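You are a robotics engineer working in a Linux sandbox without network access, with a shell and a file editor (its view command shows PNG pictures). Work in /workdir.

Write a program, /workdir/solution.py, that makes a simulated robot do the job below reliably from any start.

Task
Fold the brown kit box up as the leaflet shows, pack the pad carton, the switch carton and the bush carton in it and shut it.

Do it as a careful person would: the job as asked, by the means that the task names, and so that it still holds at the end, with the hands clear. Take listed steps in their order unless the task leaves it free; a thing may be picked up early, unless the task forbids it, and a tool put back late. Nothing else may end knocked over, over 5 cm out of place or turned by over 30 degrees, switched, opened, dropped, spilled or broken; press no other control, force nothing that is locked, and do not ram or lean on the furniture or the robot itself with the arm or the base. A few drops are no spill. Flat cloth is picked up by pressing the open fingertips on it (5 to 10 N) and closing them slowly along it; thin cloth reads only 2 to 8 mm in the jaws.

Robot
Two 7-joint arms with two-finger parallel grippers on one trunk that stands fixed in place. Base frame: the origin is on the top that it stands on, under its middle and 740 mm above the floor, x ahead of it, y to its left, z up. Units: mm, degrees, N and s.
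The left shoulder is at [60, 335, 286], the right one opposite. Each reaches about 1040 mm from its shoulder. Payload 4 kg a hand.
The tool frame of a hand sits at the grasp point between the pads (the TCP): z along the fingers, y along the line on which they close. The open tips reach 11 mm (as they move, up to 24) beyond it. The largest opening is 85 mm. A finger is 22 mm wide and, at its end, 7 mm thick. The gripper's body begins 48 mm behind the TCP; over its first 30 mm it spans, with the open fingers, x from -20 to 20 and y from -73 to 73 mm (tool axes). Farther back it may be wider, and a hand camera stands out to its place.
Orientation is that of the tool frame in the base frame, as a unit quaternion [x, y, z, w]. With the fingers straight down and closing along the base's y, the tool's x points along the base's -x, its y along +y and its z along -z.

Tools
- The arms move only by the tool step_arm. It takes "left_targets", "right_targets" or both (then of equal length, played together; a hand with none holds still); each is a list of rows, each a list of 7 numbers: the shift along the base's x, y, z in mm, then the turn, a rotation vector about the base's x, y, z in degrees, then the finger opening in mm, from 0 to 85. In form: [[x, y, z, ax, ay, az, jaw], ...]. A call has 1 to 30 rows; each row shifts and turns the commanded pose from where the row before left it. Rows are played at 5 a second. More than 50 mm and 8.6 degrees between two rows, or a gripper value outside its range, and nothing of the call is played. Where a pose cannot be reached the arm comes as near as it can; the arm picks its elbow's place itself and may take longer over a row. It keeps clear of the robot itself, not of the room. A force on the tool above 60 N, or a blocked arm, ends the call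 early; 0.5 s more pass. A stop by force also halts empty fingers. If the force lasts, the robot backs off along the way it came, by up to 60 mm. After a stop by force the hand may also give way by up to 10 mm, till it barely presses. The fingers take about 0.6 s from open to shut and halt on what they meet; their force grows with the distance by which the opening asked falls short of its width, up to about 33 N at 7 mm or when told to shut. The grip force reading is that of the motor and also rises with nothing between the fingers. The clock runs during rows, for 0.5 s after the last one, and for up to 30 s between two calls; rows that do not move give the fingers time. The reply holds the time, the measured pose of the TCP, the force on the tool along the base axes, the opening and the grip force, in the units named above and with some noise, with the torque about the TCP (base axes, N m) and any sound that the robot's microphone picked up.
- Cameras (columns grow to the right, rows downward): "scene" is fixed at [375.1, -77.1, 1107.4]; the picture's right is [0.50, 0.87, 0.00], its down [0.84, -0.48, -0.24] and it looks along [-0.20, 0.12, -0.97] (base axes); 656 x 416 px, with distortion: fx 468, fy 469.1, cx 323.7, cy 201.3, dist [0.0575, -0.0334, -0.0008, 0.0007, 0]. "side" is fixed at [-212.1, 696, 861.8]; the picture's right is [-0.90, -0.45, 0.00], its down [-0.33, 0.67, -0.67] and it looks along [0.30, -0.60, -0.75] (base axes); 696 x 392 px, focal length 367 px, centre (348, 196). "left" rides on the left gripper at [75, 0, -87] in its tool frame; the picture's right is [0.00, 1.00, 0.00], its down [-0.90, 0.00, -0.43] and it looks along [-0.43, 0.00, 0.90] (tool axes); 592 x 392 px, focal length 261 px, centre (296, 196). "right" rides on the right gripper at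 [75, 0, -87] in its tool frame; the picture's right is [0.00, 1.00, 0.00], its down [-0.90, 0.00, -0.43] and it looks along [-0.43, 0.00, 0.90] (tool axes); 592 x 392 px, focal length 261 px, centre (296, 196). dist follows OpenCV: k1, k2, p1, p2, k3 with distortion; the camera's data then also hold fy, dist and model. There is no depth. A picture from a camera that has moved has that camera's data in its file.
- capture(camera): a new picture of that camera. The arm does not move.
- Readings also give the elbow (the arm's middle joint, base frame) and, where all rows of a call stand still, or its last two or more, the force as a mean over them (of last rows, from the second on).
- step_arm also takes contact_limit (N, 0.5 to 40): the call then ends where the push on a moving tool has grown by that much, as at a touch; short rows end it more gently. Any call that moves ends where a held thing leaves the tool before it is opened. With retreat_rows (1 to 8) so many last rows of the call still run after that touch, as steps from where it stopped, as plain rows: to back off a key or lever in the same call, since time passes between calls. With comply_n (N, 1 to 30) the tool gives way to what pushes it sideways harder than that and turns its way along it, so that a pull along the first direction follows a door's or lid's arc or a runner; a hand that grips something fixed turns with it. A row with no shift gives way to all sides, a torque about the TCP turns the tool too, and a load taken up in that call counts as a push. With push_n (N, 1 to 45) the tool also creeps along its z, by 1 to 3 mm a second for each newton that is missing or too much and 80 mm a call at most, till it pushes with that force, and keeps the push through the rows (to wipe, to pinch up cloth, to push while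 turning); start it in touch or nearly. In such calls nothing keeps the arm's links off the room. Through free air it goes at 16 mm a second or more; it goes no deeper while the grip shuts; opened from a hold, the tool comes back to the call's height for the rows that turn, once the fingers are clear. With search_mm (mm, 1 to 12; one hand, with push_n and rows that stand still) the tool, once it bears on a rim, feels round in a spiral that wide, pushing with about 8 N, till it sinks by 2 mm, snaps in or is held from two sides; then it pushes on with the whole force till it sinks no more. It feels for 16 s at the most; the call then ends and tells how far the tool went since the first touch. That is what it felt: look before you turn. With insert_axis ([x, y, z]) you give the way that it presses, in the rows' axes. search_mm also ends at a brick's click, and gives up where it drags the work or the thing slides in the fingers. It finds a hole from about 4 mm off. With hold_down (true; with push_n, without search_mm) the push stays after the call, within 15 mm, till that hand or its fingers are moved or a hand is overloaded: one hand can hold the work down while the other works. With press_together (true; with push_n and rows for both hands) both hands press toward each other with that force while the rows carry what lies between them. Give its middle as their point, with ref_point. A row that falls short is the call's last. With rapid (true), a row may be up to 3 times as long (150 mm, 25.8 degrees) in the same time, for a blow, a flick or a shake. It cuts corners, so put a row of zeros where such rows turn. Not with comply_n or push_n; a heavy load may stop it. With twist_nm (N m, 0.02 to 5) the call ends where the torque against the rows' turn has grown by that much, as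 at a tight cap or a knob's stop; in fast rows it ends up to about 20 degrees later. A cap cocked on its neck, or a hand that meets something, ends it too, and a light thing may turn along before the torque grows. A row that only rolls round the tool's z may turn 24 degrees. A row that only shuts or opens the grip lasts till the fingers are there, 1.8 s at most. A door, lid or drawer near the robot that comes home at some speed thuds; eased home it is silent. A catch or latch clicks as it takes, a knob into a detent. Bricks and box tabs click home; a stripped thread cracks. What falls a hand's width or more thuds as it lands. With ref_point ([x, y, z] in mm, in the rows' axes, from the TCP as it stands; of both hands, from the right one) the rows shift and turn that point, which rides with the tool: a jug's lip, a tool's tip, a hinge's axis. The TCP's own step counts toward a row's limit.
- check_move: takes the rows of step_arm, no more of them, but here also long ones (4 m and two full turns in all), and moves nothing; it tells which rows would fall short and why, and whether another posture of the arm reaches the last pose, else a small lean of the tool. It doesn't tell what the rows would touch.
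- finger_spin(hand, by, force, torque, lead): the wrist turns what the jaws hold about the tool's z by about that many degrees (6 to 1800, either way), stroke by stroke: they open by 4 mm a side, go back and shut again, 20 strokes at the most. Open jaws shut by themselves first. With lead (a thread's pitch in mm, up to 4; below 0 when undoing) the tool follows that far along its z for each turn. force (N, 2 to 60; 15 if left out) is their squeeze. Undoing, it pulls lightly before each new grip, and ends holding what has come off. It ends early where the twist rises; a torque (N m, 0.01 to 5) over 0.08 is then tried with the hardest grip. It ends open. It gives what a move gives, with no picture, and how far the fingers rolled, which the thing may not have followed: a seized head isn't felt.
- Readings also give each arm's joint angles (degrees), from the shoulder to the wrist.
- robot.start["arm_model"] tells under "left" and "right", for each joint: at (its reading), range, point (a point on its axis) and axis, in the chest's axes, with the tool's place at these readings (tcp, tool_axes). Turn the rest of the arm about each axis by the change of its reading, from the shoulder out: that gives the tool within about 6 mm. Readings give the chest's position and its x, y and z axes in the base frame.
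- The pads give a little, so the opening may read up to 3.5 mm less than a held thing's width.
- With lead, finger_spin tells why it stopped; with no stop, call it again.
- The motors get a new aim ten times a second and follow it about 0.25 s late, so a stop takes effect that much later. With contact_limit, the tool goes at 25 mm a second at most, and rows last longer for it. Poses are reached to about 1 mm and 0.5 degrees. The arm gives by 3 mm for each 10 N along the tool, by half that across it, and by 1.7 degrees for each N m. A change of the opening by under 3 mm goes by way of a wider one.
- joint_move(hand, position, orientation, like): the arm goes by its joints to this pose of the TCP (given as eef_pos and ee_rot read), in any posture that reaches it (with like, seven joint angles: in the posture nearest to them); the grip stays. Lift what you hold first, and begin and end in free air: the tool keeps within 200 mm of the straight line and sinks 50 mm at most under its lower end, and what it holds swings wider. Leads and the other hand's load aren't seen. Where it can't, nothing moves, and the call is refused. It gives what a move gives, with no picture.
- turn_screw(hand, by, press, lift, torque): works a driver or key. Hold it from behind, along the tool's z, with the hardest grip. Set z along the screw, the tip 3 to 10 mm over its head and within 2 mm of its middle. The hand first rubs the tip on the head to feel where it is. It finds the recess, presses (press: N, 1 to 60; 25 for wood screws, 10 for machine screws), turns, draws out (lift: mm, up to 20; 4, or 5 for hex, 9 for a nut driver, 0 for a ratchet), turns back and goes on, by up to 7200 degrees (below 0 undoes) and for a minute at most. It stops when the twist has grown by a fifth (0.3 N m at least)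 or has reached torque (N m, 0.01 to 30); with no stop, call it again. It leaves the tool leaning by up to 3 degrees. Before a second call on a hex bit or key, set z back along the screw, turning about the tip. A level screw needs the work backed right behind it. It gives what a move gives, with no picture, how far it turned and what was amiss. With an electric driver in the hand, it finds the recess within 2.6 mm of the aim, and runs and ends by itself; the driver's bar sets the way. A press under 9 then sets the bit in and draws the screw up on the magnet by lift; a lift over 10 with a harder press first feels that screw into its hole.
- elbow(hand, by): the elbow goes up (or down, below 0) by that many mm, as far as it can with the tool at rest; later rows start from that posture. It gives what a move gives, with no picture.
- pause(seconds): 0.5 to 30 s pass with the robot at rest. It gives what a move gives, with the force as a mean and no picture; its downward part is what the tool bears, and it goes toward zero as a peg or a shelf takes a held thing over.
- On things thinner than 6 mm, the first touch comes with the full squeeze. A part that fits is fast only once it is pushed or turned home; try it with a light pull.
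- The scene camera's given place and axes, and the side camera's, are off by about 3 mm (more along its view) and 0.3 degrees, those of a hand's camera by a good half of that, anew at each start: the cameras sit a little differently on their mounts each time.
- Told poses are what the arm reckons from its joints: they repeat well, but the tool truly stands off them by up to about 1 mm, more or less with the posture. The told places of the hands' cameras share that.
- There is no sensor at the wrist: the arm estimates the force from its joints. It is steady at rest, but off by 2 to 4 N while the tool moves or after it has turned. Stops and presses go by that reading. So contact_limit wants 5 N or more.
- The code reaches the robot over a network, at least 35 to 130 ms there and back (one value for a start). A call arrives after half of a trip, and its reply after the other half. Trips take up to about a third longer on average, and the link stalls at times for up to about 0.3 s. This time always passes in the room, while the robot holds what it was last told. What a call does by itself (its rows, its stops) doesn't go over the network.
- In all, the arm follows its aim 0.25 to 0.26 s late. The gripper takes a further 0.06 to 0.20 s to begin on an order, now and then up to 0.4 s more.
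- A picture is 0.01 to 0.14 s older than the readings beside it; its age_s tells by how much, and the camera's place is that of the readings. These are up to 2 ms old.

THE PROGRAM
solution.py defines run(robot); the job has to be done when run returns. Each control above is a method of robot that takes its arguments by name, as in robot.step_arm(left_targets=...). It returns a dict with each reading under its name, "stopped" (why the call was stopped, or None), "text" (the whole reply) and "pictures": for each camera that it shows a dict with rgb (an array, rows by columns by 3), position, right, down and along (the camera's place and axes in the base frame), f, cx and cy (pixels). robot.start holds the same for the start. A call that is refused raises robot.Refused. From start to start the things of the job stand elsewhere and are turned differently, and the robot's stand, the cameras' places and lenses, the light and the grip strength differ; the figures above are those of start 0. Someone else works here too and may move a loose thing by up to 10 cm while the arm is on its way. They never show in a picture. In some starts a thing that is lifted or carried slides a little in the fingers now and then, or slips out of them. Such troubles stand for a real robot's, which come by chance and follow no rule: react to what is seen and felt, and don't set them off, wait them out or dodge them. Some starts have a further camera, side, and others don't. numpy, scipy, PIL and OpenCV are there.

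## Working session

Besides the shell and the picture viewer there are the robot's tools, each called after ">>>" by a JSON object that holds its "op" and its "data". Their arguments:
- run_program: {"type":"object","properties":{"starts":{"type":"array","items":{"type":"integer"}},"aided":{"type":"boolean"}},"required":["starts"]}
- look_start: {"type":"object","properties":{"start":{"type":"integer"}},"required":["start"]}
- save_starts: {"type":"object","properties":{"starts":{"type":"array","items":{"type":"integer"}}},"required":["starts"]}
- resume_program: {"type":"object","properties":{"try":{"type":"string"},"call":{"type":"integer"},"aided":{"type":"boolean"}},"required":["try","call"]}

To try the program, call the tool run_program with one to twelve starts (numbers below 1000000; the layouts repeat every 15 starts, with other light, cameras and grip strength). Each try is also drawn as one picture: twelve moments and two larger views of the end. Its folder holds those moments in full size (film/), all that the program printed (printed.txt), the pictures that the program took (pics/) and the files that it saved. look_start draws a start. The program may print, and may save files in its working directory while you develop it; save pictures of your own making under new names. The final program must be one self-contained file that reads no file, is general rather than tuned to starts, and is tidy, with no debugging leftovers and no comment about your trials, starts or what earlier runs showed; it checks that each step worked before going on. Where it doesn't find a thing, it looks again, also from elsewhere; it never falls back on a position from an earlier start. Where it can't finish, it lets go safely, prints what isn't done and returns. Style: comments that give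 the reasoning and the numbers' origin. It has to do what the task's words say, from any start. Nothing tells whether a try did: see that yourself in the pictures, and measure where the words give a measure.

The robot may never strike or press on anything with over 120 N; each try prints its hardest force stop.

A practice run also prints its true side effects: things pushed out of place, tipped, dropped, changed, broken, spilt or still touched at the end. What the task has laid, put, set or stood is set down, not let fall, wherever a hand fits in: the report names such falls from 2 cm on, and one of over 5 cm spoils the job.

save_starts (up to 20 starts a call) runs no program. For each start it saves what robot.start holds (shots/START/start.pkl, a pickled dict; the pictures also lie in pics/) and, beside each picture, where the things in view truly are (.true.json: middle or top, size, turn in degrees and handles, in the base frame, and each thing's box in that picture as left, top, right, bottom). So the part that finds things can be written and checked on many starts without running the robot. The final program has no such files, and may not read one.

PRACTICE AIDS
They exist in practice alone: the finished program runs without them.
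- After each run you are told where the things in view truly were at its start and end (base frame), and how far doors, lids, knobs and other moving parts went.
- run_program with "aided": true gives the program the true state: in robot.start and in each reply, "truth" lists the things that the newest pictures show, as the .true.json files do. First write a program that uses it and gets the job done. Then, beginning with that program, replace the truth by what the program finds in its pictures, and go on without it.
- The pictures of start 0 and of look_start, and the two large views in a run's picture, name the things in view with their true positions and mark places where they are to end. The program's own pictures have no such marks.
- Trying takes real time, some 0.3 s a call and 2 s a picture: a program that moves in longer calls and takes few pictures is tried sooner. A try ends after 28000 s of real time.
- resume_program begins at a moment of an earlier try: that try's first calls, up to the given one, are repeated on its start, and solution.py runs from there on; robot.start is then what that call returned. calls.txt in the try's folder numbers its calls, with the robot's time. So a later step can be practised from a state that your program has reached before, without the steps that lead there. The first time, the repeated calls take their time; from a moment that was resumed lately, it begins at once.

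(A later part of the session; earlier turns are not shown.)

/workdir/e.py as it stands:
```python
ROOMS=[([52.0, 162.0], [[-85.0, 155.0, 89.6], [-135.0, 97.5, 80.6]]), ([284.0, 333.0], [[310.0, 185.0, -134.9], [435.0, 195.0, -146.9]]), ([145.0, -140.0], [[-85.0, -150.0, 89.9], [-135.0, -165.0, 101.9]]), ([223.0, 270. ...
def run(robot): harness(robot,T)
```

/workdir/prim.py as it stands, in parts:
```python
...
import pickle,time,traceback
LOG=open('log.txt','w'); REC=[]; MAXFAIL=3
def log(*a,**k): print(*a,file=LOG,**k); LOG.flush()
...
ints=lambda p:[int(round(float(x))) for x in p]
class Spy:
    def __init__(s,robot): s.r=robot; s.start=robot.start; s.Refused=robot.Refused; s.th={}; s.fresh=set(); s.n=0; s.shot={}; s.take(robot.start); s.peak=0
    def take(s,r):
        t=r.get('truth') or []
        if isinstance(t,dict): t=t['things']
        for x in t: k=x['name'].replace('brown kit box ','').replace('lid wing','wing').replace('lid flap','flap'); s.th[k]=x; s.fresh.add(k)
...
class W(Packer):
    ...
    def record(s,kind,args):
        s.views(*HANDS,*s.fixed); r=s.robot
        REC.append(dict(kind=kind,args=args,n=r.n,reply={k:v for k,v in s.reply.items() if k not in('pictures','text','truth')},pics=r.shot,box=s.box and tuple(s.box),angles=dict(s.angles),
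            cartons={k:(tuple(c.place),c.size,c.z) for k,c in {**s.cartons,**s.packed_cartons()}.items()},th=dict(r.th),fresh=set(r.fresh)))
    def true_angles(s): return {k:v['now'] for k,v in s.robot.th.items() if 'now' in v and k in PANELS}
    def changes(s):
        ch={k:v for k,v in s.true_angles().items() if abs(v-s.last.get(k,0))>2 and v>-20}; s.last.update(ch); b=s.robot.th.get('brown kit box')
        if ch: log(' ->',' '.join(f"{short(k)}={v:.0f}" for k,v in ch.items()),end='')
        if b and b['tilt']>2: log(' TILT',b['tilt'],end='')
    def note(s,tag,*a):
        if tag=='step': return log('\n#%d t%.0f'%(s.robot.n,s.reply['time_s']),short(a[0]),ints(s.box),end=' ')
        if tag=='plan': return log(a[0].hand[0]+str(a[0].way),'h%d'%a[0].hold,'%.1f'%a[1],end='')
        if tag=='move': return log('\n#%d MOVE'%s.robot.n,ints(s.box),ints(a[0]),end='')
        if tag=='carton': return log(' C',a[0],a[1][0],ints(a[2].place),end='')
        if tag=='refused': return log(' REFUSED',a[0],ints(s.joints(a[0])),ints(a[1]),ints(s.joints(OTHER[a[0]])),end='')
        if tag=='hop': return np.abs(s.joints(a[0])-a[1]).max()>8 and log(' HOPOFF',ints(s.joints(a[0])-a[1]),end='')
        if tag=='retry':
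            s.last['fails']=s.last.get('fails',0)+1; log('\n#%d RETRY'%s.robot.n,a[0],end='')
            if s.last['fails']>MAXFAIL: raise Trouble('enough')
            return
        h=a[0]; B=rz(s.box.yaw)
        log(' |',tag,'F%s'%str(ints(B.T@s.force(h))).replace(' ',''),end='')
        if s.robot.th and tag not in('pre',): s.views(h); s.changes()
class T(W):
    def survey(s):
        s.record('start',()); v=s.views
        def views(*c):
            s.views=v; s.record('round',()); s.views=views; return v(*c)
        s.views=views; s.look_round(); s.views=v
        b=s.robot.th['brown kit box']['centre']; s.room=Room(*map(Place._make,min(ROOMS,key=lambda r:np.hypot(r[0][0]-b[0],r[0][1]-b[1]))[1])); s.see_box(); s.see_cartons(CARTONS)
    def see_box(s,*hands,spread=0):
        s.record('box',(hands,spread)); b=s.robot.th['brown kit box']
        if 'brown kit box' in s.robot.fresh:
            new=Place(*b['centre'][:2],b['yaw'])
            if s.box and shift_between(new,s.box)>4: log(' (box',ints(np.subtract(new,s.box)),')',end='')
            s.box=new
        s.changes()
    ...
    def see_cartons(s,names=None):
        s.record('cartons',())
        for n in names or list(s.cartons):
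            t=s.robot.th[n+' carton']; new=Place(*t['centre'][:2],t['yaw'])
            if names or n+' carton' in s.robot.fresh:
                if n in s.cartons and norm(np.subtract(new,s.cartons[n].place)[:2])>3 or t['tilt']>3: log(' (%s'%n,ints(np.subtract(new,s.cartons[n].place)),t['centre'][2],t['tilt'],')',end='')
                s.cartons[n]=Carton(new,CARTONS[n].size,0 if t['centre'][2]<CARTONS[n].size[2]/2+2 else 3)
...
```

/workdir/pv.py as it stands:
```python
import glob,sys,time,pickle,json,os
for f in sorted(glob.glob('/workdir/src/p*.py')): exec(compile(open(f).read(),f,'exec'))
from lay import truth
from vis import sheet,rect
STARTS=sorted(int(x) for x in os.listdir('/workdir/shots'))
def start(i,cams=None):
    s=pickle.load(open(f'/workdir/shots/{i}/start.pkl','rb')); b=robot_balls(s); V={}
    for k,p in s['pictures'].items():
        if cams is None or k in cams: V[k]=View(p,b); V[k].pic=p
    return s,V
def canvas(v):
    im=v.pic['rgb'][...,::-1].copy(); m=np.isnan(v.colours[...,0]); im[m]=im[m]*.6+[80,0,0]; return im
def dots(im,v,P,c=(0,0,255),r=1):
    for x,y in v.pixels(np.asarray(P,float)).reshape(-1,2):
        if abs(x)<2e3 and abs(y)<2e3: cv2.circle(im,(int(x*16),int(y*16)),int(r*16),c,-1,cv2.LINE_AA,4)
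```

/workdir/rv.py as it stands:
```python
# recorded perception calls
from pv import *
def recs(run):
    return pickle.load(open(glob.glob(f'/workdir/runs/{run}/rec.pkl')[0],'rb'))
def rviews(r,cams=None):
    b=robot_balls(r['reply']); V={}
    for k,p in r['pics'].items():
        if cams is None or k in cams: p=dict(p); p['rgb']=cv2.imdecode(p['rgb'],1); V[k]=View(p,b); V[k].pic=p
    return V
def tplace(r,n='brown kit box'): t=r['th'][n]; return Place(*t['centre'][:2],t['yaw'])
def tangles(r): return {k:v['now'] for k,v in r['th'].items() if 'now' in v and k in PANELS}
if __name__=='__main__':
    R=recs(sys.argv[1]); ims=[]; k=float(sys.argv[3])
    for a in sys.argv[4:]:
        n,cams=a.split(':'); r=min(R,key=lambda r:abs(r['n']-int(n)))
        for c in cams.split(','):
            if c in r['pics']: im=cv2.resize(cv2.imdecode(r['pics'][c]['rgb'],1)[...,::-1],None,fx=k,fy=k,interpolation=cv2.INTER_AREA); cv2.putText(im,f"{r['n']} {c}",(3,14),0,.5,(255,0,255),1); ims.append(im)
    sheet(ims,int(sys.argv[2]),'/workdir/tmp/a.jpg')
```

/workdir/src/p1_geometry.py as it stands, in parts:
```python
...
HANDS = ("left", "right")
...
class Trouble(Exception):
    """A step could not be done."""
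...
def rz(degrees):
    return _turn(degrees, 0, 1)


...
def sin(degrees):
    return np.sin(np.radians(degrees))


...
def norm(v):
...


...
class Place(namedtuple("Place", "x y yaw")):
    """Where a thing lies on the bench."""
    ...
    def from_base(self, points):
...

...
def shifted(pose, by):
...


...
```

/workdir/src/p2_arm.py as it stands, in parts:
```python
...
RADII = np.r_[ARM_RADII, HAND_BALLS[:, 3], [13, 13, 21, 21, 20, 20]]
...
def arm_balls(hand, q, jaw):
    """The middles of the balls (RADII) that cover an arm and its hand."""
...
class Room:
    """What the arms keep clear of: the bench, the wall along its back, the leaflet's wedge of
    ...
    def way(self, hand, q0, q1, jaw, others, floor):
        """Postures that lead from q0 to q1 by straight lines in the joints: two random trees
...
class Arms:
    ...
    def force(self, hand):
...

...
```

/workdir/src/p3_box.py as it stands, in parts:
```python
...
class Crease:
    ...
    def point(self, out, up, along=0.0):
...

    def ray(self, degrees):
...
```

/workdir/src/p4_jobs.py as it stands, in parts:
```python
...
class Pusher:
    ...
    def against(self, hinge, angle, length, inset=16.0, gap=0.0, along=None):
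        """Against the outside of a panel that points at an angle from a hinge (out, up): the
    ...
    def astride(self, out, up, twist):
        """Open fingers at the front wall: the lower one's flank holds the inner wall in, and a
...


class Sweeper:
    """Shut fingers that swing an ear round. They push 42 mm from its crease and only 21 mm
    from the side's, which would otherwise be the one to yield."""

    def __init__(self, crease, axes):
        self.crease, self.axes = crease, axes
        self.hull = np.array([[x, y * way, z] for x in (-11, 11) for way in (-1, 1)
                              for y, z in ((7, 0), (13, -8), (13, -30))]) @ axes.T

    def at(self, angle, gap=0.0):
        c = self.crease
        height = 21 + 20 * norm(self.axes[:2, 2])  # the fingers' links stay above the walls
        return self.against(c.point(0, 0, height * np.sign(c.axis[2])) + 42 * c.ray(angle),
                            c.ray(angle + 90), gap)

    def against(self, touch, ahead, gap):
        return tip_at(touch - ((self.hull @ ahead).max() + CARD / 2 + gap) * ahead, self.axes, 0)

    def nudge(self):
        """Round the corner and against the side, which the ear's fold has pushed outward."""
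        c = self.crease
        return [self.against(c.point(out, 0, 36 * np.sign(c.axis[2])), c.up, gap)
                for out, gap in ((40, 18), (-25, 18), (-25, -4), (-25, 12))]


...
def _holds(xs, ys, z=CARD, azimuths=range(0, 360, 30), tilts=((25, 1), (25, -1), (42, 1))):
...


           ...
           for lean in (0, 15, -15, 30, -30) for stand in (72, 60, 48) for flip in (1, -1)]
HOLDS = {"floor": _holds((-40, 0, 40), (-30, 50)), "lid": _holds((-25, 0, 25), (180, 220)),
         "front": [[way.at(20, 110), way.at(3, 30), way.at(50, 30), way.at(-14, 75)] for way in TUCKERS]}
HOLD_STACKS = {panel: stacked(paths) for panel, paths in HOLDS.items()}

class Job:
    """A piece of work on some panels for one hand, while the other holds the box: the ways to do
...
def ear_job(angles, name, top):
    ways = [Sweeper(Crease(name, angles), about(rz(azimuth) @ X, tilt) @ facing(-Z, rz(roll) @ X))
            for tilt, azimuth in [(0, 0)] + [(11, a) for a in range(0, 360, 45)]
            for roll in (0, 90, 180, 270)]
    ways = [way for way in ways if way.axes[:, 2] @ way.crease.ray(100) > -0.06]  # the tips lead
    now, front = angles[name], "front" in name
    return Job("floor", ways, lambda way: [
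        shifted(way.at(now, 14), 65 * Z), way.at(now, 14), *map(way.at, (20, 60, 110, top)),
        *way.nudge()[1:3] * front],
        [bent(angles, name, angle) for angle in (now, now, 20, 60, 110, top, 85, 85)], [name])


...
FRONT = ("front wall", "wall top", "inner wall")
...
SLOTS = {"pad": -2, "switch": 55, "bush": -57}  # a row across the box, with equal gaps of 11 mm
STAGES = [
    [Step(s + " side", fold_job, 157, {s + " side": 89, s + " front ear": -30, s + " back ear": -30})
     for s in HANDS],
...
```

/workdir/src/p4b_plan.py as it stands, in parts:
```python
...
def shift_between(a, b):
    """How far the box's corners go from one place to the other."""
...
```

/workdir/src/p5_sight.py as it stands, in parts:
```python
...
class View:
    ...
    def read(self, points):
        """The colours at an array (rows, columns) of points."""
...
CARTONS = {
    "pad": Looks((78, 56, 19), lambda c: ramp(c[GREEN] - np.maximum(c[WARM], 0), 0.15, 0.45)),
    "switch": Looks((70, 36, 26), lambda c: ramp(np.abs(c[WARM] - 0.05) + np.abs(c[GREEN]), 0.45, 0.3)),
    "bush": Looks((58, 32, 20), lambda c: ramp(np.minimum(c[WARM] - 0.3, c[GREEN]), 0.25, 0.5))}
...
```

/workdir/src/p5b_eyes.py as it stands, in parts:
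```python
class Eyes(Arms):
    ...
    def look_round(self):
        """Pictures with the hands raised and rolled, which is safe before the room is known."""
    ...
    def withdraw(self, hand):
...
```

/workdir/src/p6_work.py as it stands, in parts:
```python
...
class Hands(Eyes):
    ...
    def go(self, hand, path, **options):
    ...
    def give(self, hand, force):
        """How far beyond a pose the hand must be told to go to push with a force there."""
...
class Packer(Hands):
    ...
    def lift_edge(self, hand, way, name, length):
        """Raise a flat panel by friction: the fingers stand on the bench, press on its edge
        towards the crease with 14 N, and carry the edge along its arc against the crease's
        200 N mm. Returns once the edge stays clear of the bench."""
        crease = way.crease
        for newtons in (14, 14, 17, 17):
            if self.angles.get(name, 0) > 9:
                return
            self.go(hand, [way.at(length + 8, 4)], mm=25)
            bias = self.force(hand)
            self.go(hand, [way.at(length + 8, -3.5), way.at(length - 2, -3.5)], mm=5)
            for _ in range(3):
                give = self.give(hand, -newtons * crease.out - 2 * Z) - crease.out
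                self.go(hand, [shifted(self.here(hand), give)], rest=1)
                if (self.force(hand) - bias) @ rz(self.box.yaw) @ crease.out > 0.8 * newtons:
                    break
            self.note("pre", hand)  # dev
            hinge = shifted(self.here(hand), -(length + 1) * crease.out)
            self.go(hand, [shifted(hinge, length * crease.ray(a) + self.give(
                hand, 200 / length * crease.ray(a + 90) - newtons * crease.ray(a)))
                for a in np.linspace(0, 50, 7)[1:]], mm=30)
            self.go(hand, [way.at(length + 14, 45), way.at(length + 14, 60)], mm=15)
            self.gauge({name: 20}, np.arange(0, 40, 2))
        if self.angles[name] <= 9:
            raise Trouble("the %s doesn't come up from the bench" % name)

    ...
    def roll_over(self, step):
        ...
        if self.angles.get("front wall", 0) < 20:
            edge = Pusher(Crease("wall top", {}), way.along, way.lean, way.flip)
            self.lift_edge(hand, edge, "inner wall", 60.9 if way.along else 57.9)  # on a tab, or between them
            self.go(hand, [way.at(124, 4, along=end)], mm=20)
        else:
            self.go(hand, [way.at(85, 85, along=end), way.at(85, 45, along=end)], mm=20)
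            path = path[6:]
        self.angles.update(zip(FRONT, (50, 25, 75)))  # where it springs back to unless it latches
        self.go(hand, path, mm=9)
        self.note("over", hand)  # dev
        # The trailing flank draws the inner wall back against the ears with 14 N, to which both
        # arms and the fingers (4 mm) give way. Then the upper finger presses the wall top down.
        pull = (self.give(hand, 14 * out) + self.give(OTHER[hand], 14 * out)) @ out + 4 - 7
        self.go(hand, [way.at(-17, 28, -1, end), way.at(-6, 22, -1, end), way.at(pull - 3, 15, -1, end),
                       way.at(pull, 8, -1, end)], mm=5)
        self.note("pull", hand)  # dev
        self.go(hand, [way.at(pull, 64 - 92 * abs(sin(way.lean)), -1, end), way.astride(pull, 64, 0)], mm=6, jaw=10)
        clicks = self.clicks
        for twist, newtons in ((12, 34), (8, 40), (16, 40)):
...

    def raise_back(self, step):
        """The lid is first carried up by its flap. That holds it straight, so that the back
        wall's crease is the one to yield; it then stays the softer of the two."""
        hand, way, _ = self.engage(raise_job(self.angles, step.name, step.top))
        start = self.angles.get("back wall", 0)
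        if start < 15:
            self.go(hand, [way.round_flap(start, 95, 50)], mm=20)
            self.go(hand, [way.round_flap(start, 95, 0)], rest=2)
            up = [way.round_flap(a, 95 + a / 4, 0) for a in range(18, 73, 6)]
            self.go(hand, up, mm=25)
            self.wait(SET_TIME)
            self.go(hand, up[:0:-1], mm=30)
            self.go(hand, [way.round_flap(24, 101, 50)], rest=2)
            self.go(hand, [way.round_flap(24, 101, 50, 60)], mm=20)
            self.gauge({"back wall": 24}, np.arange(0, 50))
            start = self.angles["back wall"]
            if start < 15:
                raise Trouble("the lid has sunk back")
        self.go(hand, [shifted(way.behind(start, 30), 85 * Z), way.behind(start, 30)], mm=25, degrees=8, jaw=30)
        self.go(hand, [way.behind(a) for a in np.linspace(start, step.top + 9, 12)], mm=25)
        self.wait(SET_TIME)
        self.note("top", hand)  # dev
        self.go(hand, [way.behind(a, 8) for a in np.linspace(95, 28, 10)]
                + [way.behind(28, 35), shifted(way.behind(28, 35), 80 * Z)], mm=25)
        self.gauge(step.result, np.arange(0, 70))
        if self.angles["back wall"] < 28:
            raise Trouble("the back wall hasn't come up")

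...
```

View /workdir/tmp/a.jpg

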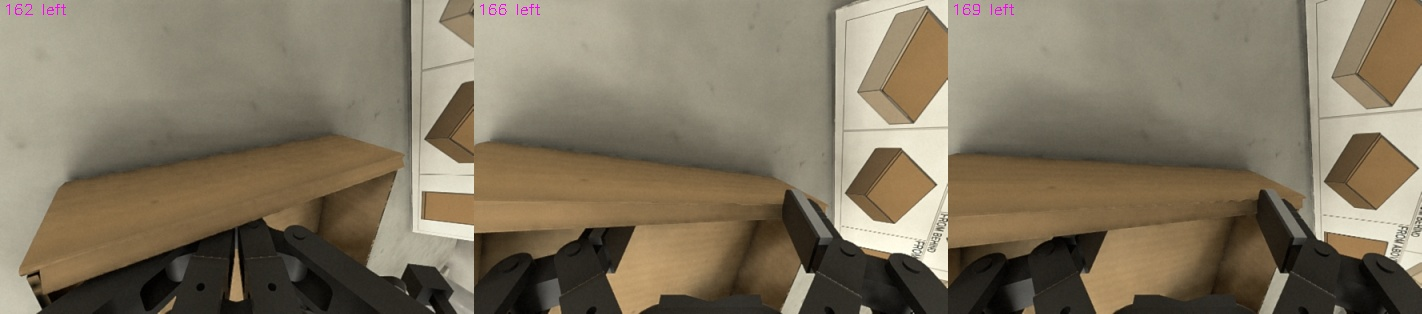

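```bash
cd /workdir && cat > tmp/d3.py <<'E'
from rv import *
R={r['n']:r for r in recs('036_start11')}
ql=np.array(R[180]['reply']['left_joint angles']); qr=np.array(R[157]['reply']['right_joint angles'])
a=arm_balls('left',ql,85.); b=arm_balls('right',qr,0.)
for dz in (0,-30,-60):
    g=cdist(a+dz*Z,b)-RADII[:,None]-RADII; print(dz,g.min().round(),np.unravel_index(g.argmin(),g.shape))
print(ql,qr)
E
./py tmp/d3.py; grep -n "174" runs/036_start11/log.txt | cut -c1-50; cat runs/036_start11/printed.txt | head -5; sed -n '70,200p' sim.py | cut -c1-240; cat mock.py | cut -c1-200 | head -60
```

```text
0 43.0 (np.int64(18), np.int64(23))
-30 27.0 (np.int64(18), np.int64(23))
-60 19.0 (np.int64(20), np.int64(23))
[-39.9  23.3  -5.4 131.7 -42.7  37.3  53.9] [ 81.8  60.4  34.5  76.1 -69.8  48.7 -91.5]
6:#131 t166 frwa [313, 388, 106] l6 h55 0.9 (box [
7:#174 RETRY the tabs haven't clicked home (box [1
Trying again, as the tabs haven't clicked home.
Trying again, as the tabs haven't clicked home.
Trying again, as the tabs haven't clicked home.
Trying again, as the tabs haven't clicked home.
            b=s.d.body('inner'); f=s.d.body('floor'); p=f.xmat.reshape(3,3).T@(b.xpos+b.xmat.reshape(3,3)@[0,-.052,0]-f.xpos)*1000
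            s.latched=p[1]<-77.5 and p[2]<1
        if s.latched:
            for n in('front','top','inner'): i=s.names.index(n); r[i]=90; k[i]=3
        s.m.jnt_stiffness[s.jid]=k; s.m.qpos_spring[s.qa]=np.radians(r); mujoco.mj_step(s.m,s.d,10)
        s.fmax=max(s.fmax,*[np.linalg.norm(s.force(h)) for h in s.hands])
    def force(s,h): a=s.m.joint(h+'0').dofadr[0]; return s.d.qfrc_constraint[a:a+3].copy()
    def go(s,v=50,w=30,wait=.2,**paths):
        for k in range(len(next(iter(paths.values())))):
            seg={h:(s.cmd[h],P[k],Rot.from_matrix(P[k][1]@s.cmd[h][1].T).as_rotvec()) for h,P in paths.items()}
            T=max(max(np.linalg.norm(b[0]-a[0])/v,np.degrees(np.linalg.norm(r))/w,abs(b[2]-a[2])/80) for a,b,r in seg.values()); n=int(T*100)+1
            for i in range(1,n+1):
                t=i/n
                for h,(a,b,r) in seg.items(): s.setcmd(h,(a[0]+(b[0]-a[0])*t,Rot.from_rotvec(r*t).as_matrix()@a[1],a[2]+(b[2]-a[2])*t))
                s.tick()
            for h,P in paths.items(): s.cmd[h]=P[k]
        s.wait(wait)
    def wait(s,t):
        for i in range(int(t*100)): s.tick()
    def ang(s): return dict(zip(s.names,np.degrees(s.d.qpos[s.qa])))
    def pose(s): b=s.d.body('floor'); return b.xpos*1000,b.xmat.reshape(3,3).copy()
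    def recentre(s): s.d.qpos[:2]=0; s.d.qpos[3:7]=[1,0,0,0]; mujoco.mj_forward(s.m,s.d)
    def contacts(s):
        out={}; f=np.zeros(6)
        for i,c in enumerate(s.d.contact):
            mujoco.mj_contactForce(s.m,s.d,i,f); k='-'.join(s.m.geom(g).name or s.m.body(s.m.geom_bodyid[g]).name or 'link' for g in c.geom); out[k]=out.get(k,0)+f[0]
        return ' '.join(f'{k}:{v:.0f}' for k,v in out.items() if v>.8)
    def say(s,tag='',view=None):
        p,R=s.pose(); e=Rot.from_matrix(R).as_euler('xyz',degrees=True)
        print(tag,' '.join(f'{k}={v:.0f}' for k,v in s.ang().items() if abs(v)>2.5 and abs(v-getattr(s,'last',{}).get(k,0))>1),'| box',np.r_[p,e].round().astype(int).tolist(),'|',*[f"{h} w{np.linalg.norm(s.d.site(h+'rs').xpos-s.d.site(h+'ls
        if view: s.frames.append(s.draw(*view,tag=tag))
    def draw(s,az,el,c=(0,0,30),k=1.3,tag='',size=(400,300)):
        az,el=np.radians([az,el]); t=np.array([np.cos(az)*np.cos(el),np.sin(az)*np.cos(el),np.sin(el)]); r=np.array([-np.sin(az),np.cos(az),0]); M=np.array([r,-np.cross(t,r),t])
        W,Hh=size; im=np.full((Hh,W,3),235,np.uint8); zb=np.full((Hh,W),-1e9); idb=np.zeros((Hh,W),int); X,Y=np.meshgrid(np.arange(W),np.arange(Hh))
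        for g in range(1,s.m.ngeom):
            sz=s.m.geom_size[g]; ty=s.m.geom_type[g]
            if ty==7: i=s.m.geom_dataid[g]; v=s.m.mesh_vert[s.m.mesh_vertadr[i]:][:s.m.mesh_vertnum[i]]
            elif ty==6: v=np.array([[a,b,cc] for a in(-1,1) for b in(-1,1) for cc in(-1,1)])*sz
            else: v=np.array([[sz[0]*np.cos(a),sz[0]*np.sin(a),z*sz[1]] for a in np.arange(8)*np.pi/4 for z in(-1,1)])
            v=((v@s.d.geom_xmat[g].reshape(3,3).T+s.d.geom_xpos[g])*1000-c)@M.T*k+[W/2,Hh/2,0]; hl=ConvexHull(v)
            for f,e in zip(hl.simplices,hl.equations):
                if e[2]<.02: continue
                mk=np.zeros((Hh,W),np.uint8); cv2.fillConvexPoly(mk,np.round(v[f,:2]*16).astype(np.int32),1,8,4); ii=np.nonzero(mk)
                z=np.clip(-(e[0]*X[ii]+e[1]*Y[ii]+e[3])/e[2],v[f,2].min(),v[f,2].max()); ok=z>zb[ii]; ii=(ii[0][ok],ii[1][ok]); zb[ii]=z[ok]; idb[ii]=s.m.geom_bodyid[g] if ty==7 else 100+g
                im[ii]=s.m.geom_rgba[g][2::-1]*255*(.75+.4*(e[:3]@[.4,-.6,.6]))
        im[1:][idb[1:]!=idb[:-1]]=0; im[:,1:][idb[:,1:]!=idb[:,:-1]]=0; cv2.putText(im,tag,(3,14),0,.45,(200,0,0)); return im
    def sheet(s,n=4):
        from vis import sheet; sheet(s.frames,n,'/workdir/tmp/s.png')
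def unit(v): v=np.array(v,float); return v/np.linalg.norm(v)
def frame(z,x): z=unit(z); x=np.array(x,float); x=unit(x-z*(x@z)); return np.c_[x,np.cross(z,x),z]
def reach(jaw): return 11+np.sqrt(57.5**2-(37-(85-jaw)/2)**2)-44
def tip(p,R,jaw,y=0,x=0): return (np.array(p,float)-R@[x,y,reach(jaw)],R,jaw)
# offline kinematic run of the whole logic with ideal perception
from pv import *
ROOMS=json.load(open('/workdir/tmp/rooms.json'))
class Fake:
    class Refused(Exception): pass
    def __init__(s,i):
        s.start=pickle.load(open(f'/workdir/shots/{i}/start.pkl','rb')); s.q={h:np.array(s.start[h+'_joint angles']) for h in HANDS}
        s.jaw={h:85. for h in HANDS}; s.t=0; s.calls=0; s.room=Room(*map(Place._make,ROOMS[str(i%15)])); s.warn=[]; s.tag=''
    def rep(s):
        s.calls+=1; r={'time_s':s.t,'stopped':None,'text':''}
        for h in HANDS:
            _,_,p,R=forward(h,s.q[h]); r.update({h+'_eef_pos':p,h+'_ee_rot':Rotation.from_matrix(R).as_quat(),h+'_width':s.jaw[h],h+'_joint angles':s.q[h],h+'_wrist_force':np.zeros(3)})
        return r
    def check(s,h,tr,kind,miss=0):
        o=[(arm_balls(OTHER[h],s.q[OTHER[h]],s.jaw[OTHER[h]]),RADII)]
        g=s.room.clearance(h,tr,np.full(len(tr),s.jaw[h])).min(); g2=s.room.clearance(h,tr,np.full(len(tr),s.jaw[h]),o).min(); j=joint_room(tr).min()
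        if g2<3 or j<2 or miss>2:
            import traceback; fr=[f for f in traceback.extract_stack() if 'src/' in f.filename and f.name not in('go','play','hop','travel')][-1]
            s.warn.append(f'{fr.name}:{fr.lineno} {kind} room{g:.0f} arm{g2:.0f} j{j:.0f} miss{miss:.0f} q6 {np.abs(tr[:,5]).min():.0f}')
    def pause(s,seconds): s.t+=seconds; return s.rep()
    def step_arm(s,left_targets=None,right_targets=None,**k):
        h='left' if left_targets else 'right'; rows=left_targets or right_targets; assert len(rows)<=30
        _,_,p,R=forward(h,s.q[h]); P=[]
        for r in rows:
            assert norm(np.array(r[:3]))<=50 and norm(np.array(r[3:6]))<=8.6,r
            p=p+r[:3]; R=about(r[3:6],1)@R; P.append(Pose(p,R,r[6]))
        tr,miss=follow(h,[s.q[h]],P+P[-1:]*2); s.q[h]=tr[-1,0]; s.jaw[h]=rows[-1][6]; s.t+=.2*len(rows)+.65; s.check(h,tr[:,0],'rows',miss[0])
        return s.rep()
    def joint_move(s,hand,position,orientation,like):
        s.check(hand,np.linspace(s.q[hand],like,10),'hop'); s.q[hand]=np.array(like); s.t+=2.3; return s.rep()
class M(Packer):
    def survey(s,i):
        s.room=s.robot.room; th=truth(i); b=th['brown kit box']; s.box=Place(*b['centre'][:2],b['yaw']); s.t0=time.process_time(); s.look_round()
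        for n in CARTONS: t=th[n+' carton']; s.cartons[n]=Carton(Place(*t['centre'][:2],t['yaw']),CARTONS[n].size,0)
    def see_box(s,*a,**k): pass
    def views(s,*a): return []
    def gauge(s,e,c): s.angles.update(e)
    def see_cartons(s): pass
    def see_carton(s,*a): pass
    def holds(s,*a): return True
    def note(s,tag,*a):
        if tag=='press': s.clicks+=2
        for w in s.robot.warn: print('   !',w)
        s.robot.warn=[]
        r=lambda p:[int(x) for x in p]
        if tag=='step': print(f'[{s.robot.t:.0f}s cpu{time.process_time()-s.t0:.0f}]' if a[0]=='E N D' else '|',''.join(w[:2] for w in a[0].split()),end=' ')
        if tag=='plan': print(a[0].hand[0]+str(a[0].way),'%.1f'%a[1],end=' ')
        if tag=='move': print('\n MOVE',r(s.box),r(a[0]),int(a[1]),end=' ')
        if tag=='carton': print('C',a[0],a[1][0],r(a[2].place),end=' ')
        sys.stdout.flush()
if __name__=='__main__':
  for i in map(int,sys.argv[1:]):
    print('\n=====',i); m=M(Fake(i)); m.survey(i)
    try: m.work(); m.note('step','E N D'); print(m.robot.calls,'calls')
    except Trouble as e: print('FAILED',e)
```

```bash
cd /workdir && cat > tmp/ed.py <<'E'
import sys
def sub(f,a,b,n=1):
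    f='/workdir/'+f; s=open(f).read(); assert s.count(a)>=1,('missing',a[:60]); assert n==0 or s.count(a)==n,('count',s.count(a),a[:60]); open(f,'w').write(s.replace(a,b))
def between(f,a,b,new):
    f='/workdir/'+f; s=open(f).read(); i=s.index(a); j=s.index(b,i) if b else len(s); open(f,'w').write(s[:i]+new+s[j:])
E
cp tmp/ed.py ed.py; cat > tmp/e1.py <<'E'
from ed import *
between('src/p4_jobs.py','class Sweeper:','    def against(self, touch','''class Sweeper:
    """Shut fingers that swing an ear round. They push far from its crease and close to the
    side's, which would otherwise be the one to yield."""

    def __init__(self, crease, axes):
        self.crease, self.axes = crease, axes
        self.hull = np.array([[x, y * way, z] for x in (-11, 11) for way in (-1, 1)
                              for y, z in ((7, 0), (13, -8), (13, -30))]) @ axes.T

    def at(self, angle, gap=0.0):
        """Towards 90 degrees the fingers rise and draw in. Their friction then lifts the ear's
        tip over the floor's slot, in which it would catch."""
        c = self.crease
        radius = np.interp(angle, (0, 20, 100, 150), (50, 54, 34, 42))
        height = np.interp(angle, (45, 105, 150), (19, 27, 22))
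        height += 15 * norm(self.axes[:2, 2])  # the fingers' links stay above the walls
        return self.against(c.point(0, 0, height * np.sign(c.axis[2])) + radius * c.ray(angle),
                            c.ray(angle + 90), gap)

''')
sub('src/p4_jobs.py','fold_job, 157,','fold_job, 155,')
sub('src/p4_jobs.py','''HOLDS = {"floor": _holds((-40, 0, 40), (-30, 50)), "lid": _holds((-25, 0, 25), (180, 220)),
''','''HOLDS = {"floor": _holds((-40, 0, 40), (-30, 50)), "lid": _holds((-25, 0, 25), (180, 220)),
         "middle": _holds((0, -15, 15), (55,)),  # in line with a pull, which so can't turn the box
''')
sub('src/p4_jobs.py','''    return Job("floor", ways, lambda way: [
        way.at(124, 85)''','''    return Job("middle", ways, lambda way: [
        way.at(124, 85)''')
between('src/p6_work.py','        # The trailing flank draws','    def raise_back','''        self.latch(hand, way, bias)
        self.angles.update(step.result)
        self.see_box(*HANDS)

    def latch(self, hand, way, bias):
        """The tabs are over their slots only while the inner wall lies flat against the ears.
        The lower finger draws it there with 12 N, twice what the creases take and well short
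        of what drags the box, and the upper finger presses the wall top down."""
        def draw(pose_at, newtons):
            nonlocal pull
            for _ in range(4):
                self.go(hand, [pose_at(pull)], mm=5, rest=2)
                short = newtons + (self.force(hand) - bias) @ rz(self.box.yaw) @ out
                if abs(short) < 2:
                    break
                pull = min(pull + np.clip(short * soft, -4, 4), 12)

        end, out, clicks = 18 * np.sign(way.lean), way.crease.out, self.clicks
        soft = self.give(hand, out) @ out + 0.2  # mm a newton, the fingers' give included
        pull = 12 * soft - 7.5
        self.go(hand, [way.at(-17, 28, -1, end), way.at(-7, 22, -1, end), way.at(pull - 2, 15, -1, end)], mm=5)
        draw(lambda pull: way.at(pull, 8, -1, end), 13)
        self.note("pull", hand, pull)  # dev
        self.go(hand, [way.at(pull, 64 - 92 * abs(sin(way.lean)), -1, end), way.astride(pull, 64, 0)], mm=6, jaw=10)
        for newtons in (11, 14, 17):
            draw(lambda pull: way.astride(pull, 64, 13), newtons)
            self.note("draw", hand, pull)  # dev
            self.go(hand, [way.astride(pull, 58, 13),
                           shifted(way.astride(pull + 1.5, 53, 13), self.give(hand, -(23 + newtons) * Z))], mm=4, rest=2)
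            self.note("press", hand)  # dev
            if self.clicks > clicks:
                self.angles.update(dict.fromkeys(FRONT, 90))
                break
        self.go(hand, [way.astride(-8, 66, 13), way.astride(-20, 72, 0)])
        self.withdraw(hand)
        if self.clicks == clicks:
            raise Trouble("the tabs haven't clicked home")

''')
sub('src/p6_work.py','''        self.go(hand, path, mm=9)
''','''        bias = self.force(hand)
        self.go(hand, path, mm=9)
''')
sub('prim.py','''        log(' |',tag,'F%s'%str(ints(B.T@s.force(h))).replace(' ',''),end='')
        if s.robot.th and tag not in('pre',): s.views(h); s.changes()''','''        if tag=='pre': return
        log(' |',tag,*ints(a[1:]),'F%s'%str(ints(B.T@s.force(h))).replace(' ',''),end='')
        if s.robot.th:
            s.record('note',(tag,h)) if tag in('top',) else s.views(h); s.changes(); b=s.robot.th['brown kit box']; new=Place(*b['centre'][:2],b['yaw'])
            if shift_between(new,s.box)>9: log(' (at',ints([*s.box.from_base(b['centre'])[:2],new.yaw-s.box.yaw]),')',end='')''')
sub('prim.py','''        s.record('start',()); v=s.views
        def views(*c):
            s.views=v; s.record('round',()); s.views=views; return v(*c)
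        s.views=views; s.look_round(); s.views=v
        b=s.robot.th['brown kit box']['centre']; s.room=Room(*map(Place._make,min(ROOMS,key=lambda r:np.hypot(r[0][0]-b[0],r[0][1]-b[1]))[1])); s.see_box(); s.see_cartons(CARTONS)
''','''        s.record('start',()); v=s.views
        if s.reply['time_s']>5: return s.resumed()
        def views(*c):
            s.views=v; s.record('round',()); s.views=views; return v(*c)
        s.views=views; s.look_round(); s.views=v
        b=s.robot.th['brown kit box']['centre']; s.room=Room(*map(Place._make,min(ROOMS,key=lambda r:np.hypot(r[0][0]-b[0],r[0][1]-b[1]))[1])); s.see_box(); s.see_cartons(CARTONS)
''')
sub('prim.py','''    def true_angles(s)''','''    def resumed(s):
        s.room=Room(*map(Place._make,ROOMS[LAYOUT][1]))
        for h in HANDS: s.withdraw(h)
        T.see_box(s); T.see_cartons(s,CARTONS); s.angles=a=s.true_angles()
        for n,c in list(s.cartons.items()):
            p=s.box.from_base([*c.place[:2],0])
            if np.abs(p).max()<85: s.packed[n]=s.cartons.pop(n)._replace(place=Place(*p[:2],c.place.yaw-s.box.yaw))
        done=lambda t:t.name in s.packed if t.name in SLOTS else a.get(t.name,0)>t.result[t.name]-9
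        s.stages=[g for g in([t for t in g if not done(t)] for g in s.stages) if g]
    def true_angles(s)''')
sub('prim.py','''s.take(robot.start); s.peak=0''','''s.take(robot.start); s.start=dict(robot.start); s.fix()
    def fix(s):
        if s.start['time_s']>3:
            s.start['pictures']={}
            for c in('scene','side','left','right'):
                try: s.start['pictures'].update(s.capture(camera=c)['pictures'])
                except s.Refused: pass''')
sub('e.py','def run(robot)','LAYOUT=0\ndef run(robot)')
E
./py tmp/e1.py; ./py -c "
exec(open('e.py').read()); print(len(ROOMS),[r[0] for r in ROOMS])"; sed -i 's/MAXFAIL=3/MAXFAIL=2/' prim.py; ./mm 0 9 11 2 | cut -c1-300
```

```text
15 [[52.0, 162.0], [284.0, 333.0], [145.0, -140.0], [223.0, 270.0], [264.0, 379.0], [260.0, 400.0], [269.0, 377.0], [300.0, 343.0], [190.0, 145.0], [203.0, 127.0], [55.0, 159.0], [314.0, 388.0], [102.0, 167.0], [206.0, 135.0], [259.0, 337.0]]

===== 0
| risi r4 0.6 Trying again, as the left arm finds no free way.
| risi l8 0.5 
 MOVE [52, 162, -4] [228, -87, -4] 1101 C pad l [-62, -145, -43] C switch l [-162, -244, -18] C bush l [-213, -344, -86] | lesi l16 0.5 | rifrea r12 1.0 | lefrea l10 0.4 | frwa r8 1.0 
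 MOVE [228, -87, -4] [147, -146, 316] 138 | ribaea r16 0.8 | lebaea r13 0.4 | riwi l0 1.0 | lewi l21 0.9 | fl l2 1.0 | bawa r6 0.5 | pa C pad l [148, -143, -134] | sw C switch l [189, -182, 45] | bu C bush l [108, -104, -134] 
 MOVE [147, -146, -44] [108, -126, -44] 48 | li r6 0.7 [789s cpu132] END 380 calls

===== 9
| risi l8 1.0 
 MOVE [203, 127, -9] [244, 175, -11] 57 | lesi r16 1.0 | rifrea r2 1.0 | lefrea r11 0.7 | frwa r7 0.1 | ribaea l14 0.9 
 MOVE [244, 175, -11] [144, 148, 247] 271 | lebaea l8 0.6 | lewi l9 1.0 | riwi l4 1.0 | fl l8 1.0 | bawa l9 0.6 | pa C pad l [147, 148, -22] | sw C switch r [126, 96, -22] | bu C bush r [169, 199, -202] | li l4 0.8 [626s cpu105] END 302 calls

===== 11
| lesi r2 1.0 | risi l9 1.0 | rifrea l2 1.0 | lefrea l4 1.0 | frwa l8 0.7 | lebaea r2 0.7 
 MOVE [314, 388, 108] [284, 337, 384] 392 | ribaea l12 0.8 | riwi l4 1.0 | lewi l19 0.9 | fl l8 1.0 | bawa l6 1.0 | pa C pad l [281, 339, 114] | sw C switch l [333, 363, -65] | bu C bush l [231, 316, -65] | li l6 1.0 [578s cpu36] END 275 calls

===== 2
| risi r16 0.8 
 MOVE [145, -140, 2] [222, -90, 2] 148 | lesi l4 0.5 | rifrea l2 1.0 | lefrea l9 0.5 | frwa r8 1.0 
 MOVE [222, -90, 2] [109, -150, 322] 170 | ribaea r16 0.7 
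 MOVE [109, -150, -38] [110, -130, 302] 52 | lebaea r9 0.6 | lewi r2 1.0 | riwi l4 1.0 | fl l8 1.0 | bawa r6 0.8 | pa C pad r [111, -127, -148] | sw C switch r [239, -425, -165] C switch l [141, -175, 32] 
 MOVE [110, -130, -58] [109, -150, 268] 96 | bu C bush r [214, -500, 155] Trying again, as no arm reaches.

 MOVE [109, -150, -91] [89, -170, 264] 19 | bu C bush r [214, -500, 155] Trying again, as no arm reaches.

 MOVE [89, -170, -95] [101, -156, 254] 30 | bu C bush r [215, 24, 155] C bush l [120, -102, -195] | li r4 0.8 [799s cpu210] END 395 calls
```

```bash
cd /workdir
./build prim.py e.py
```

```text
(no output)
```

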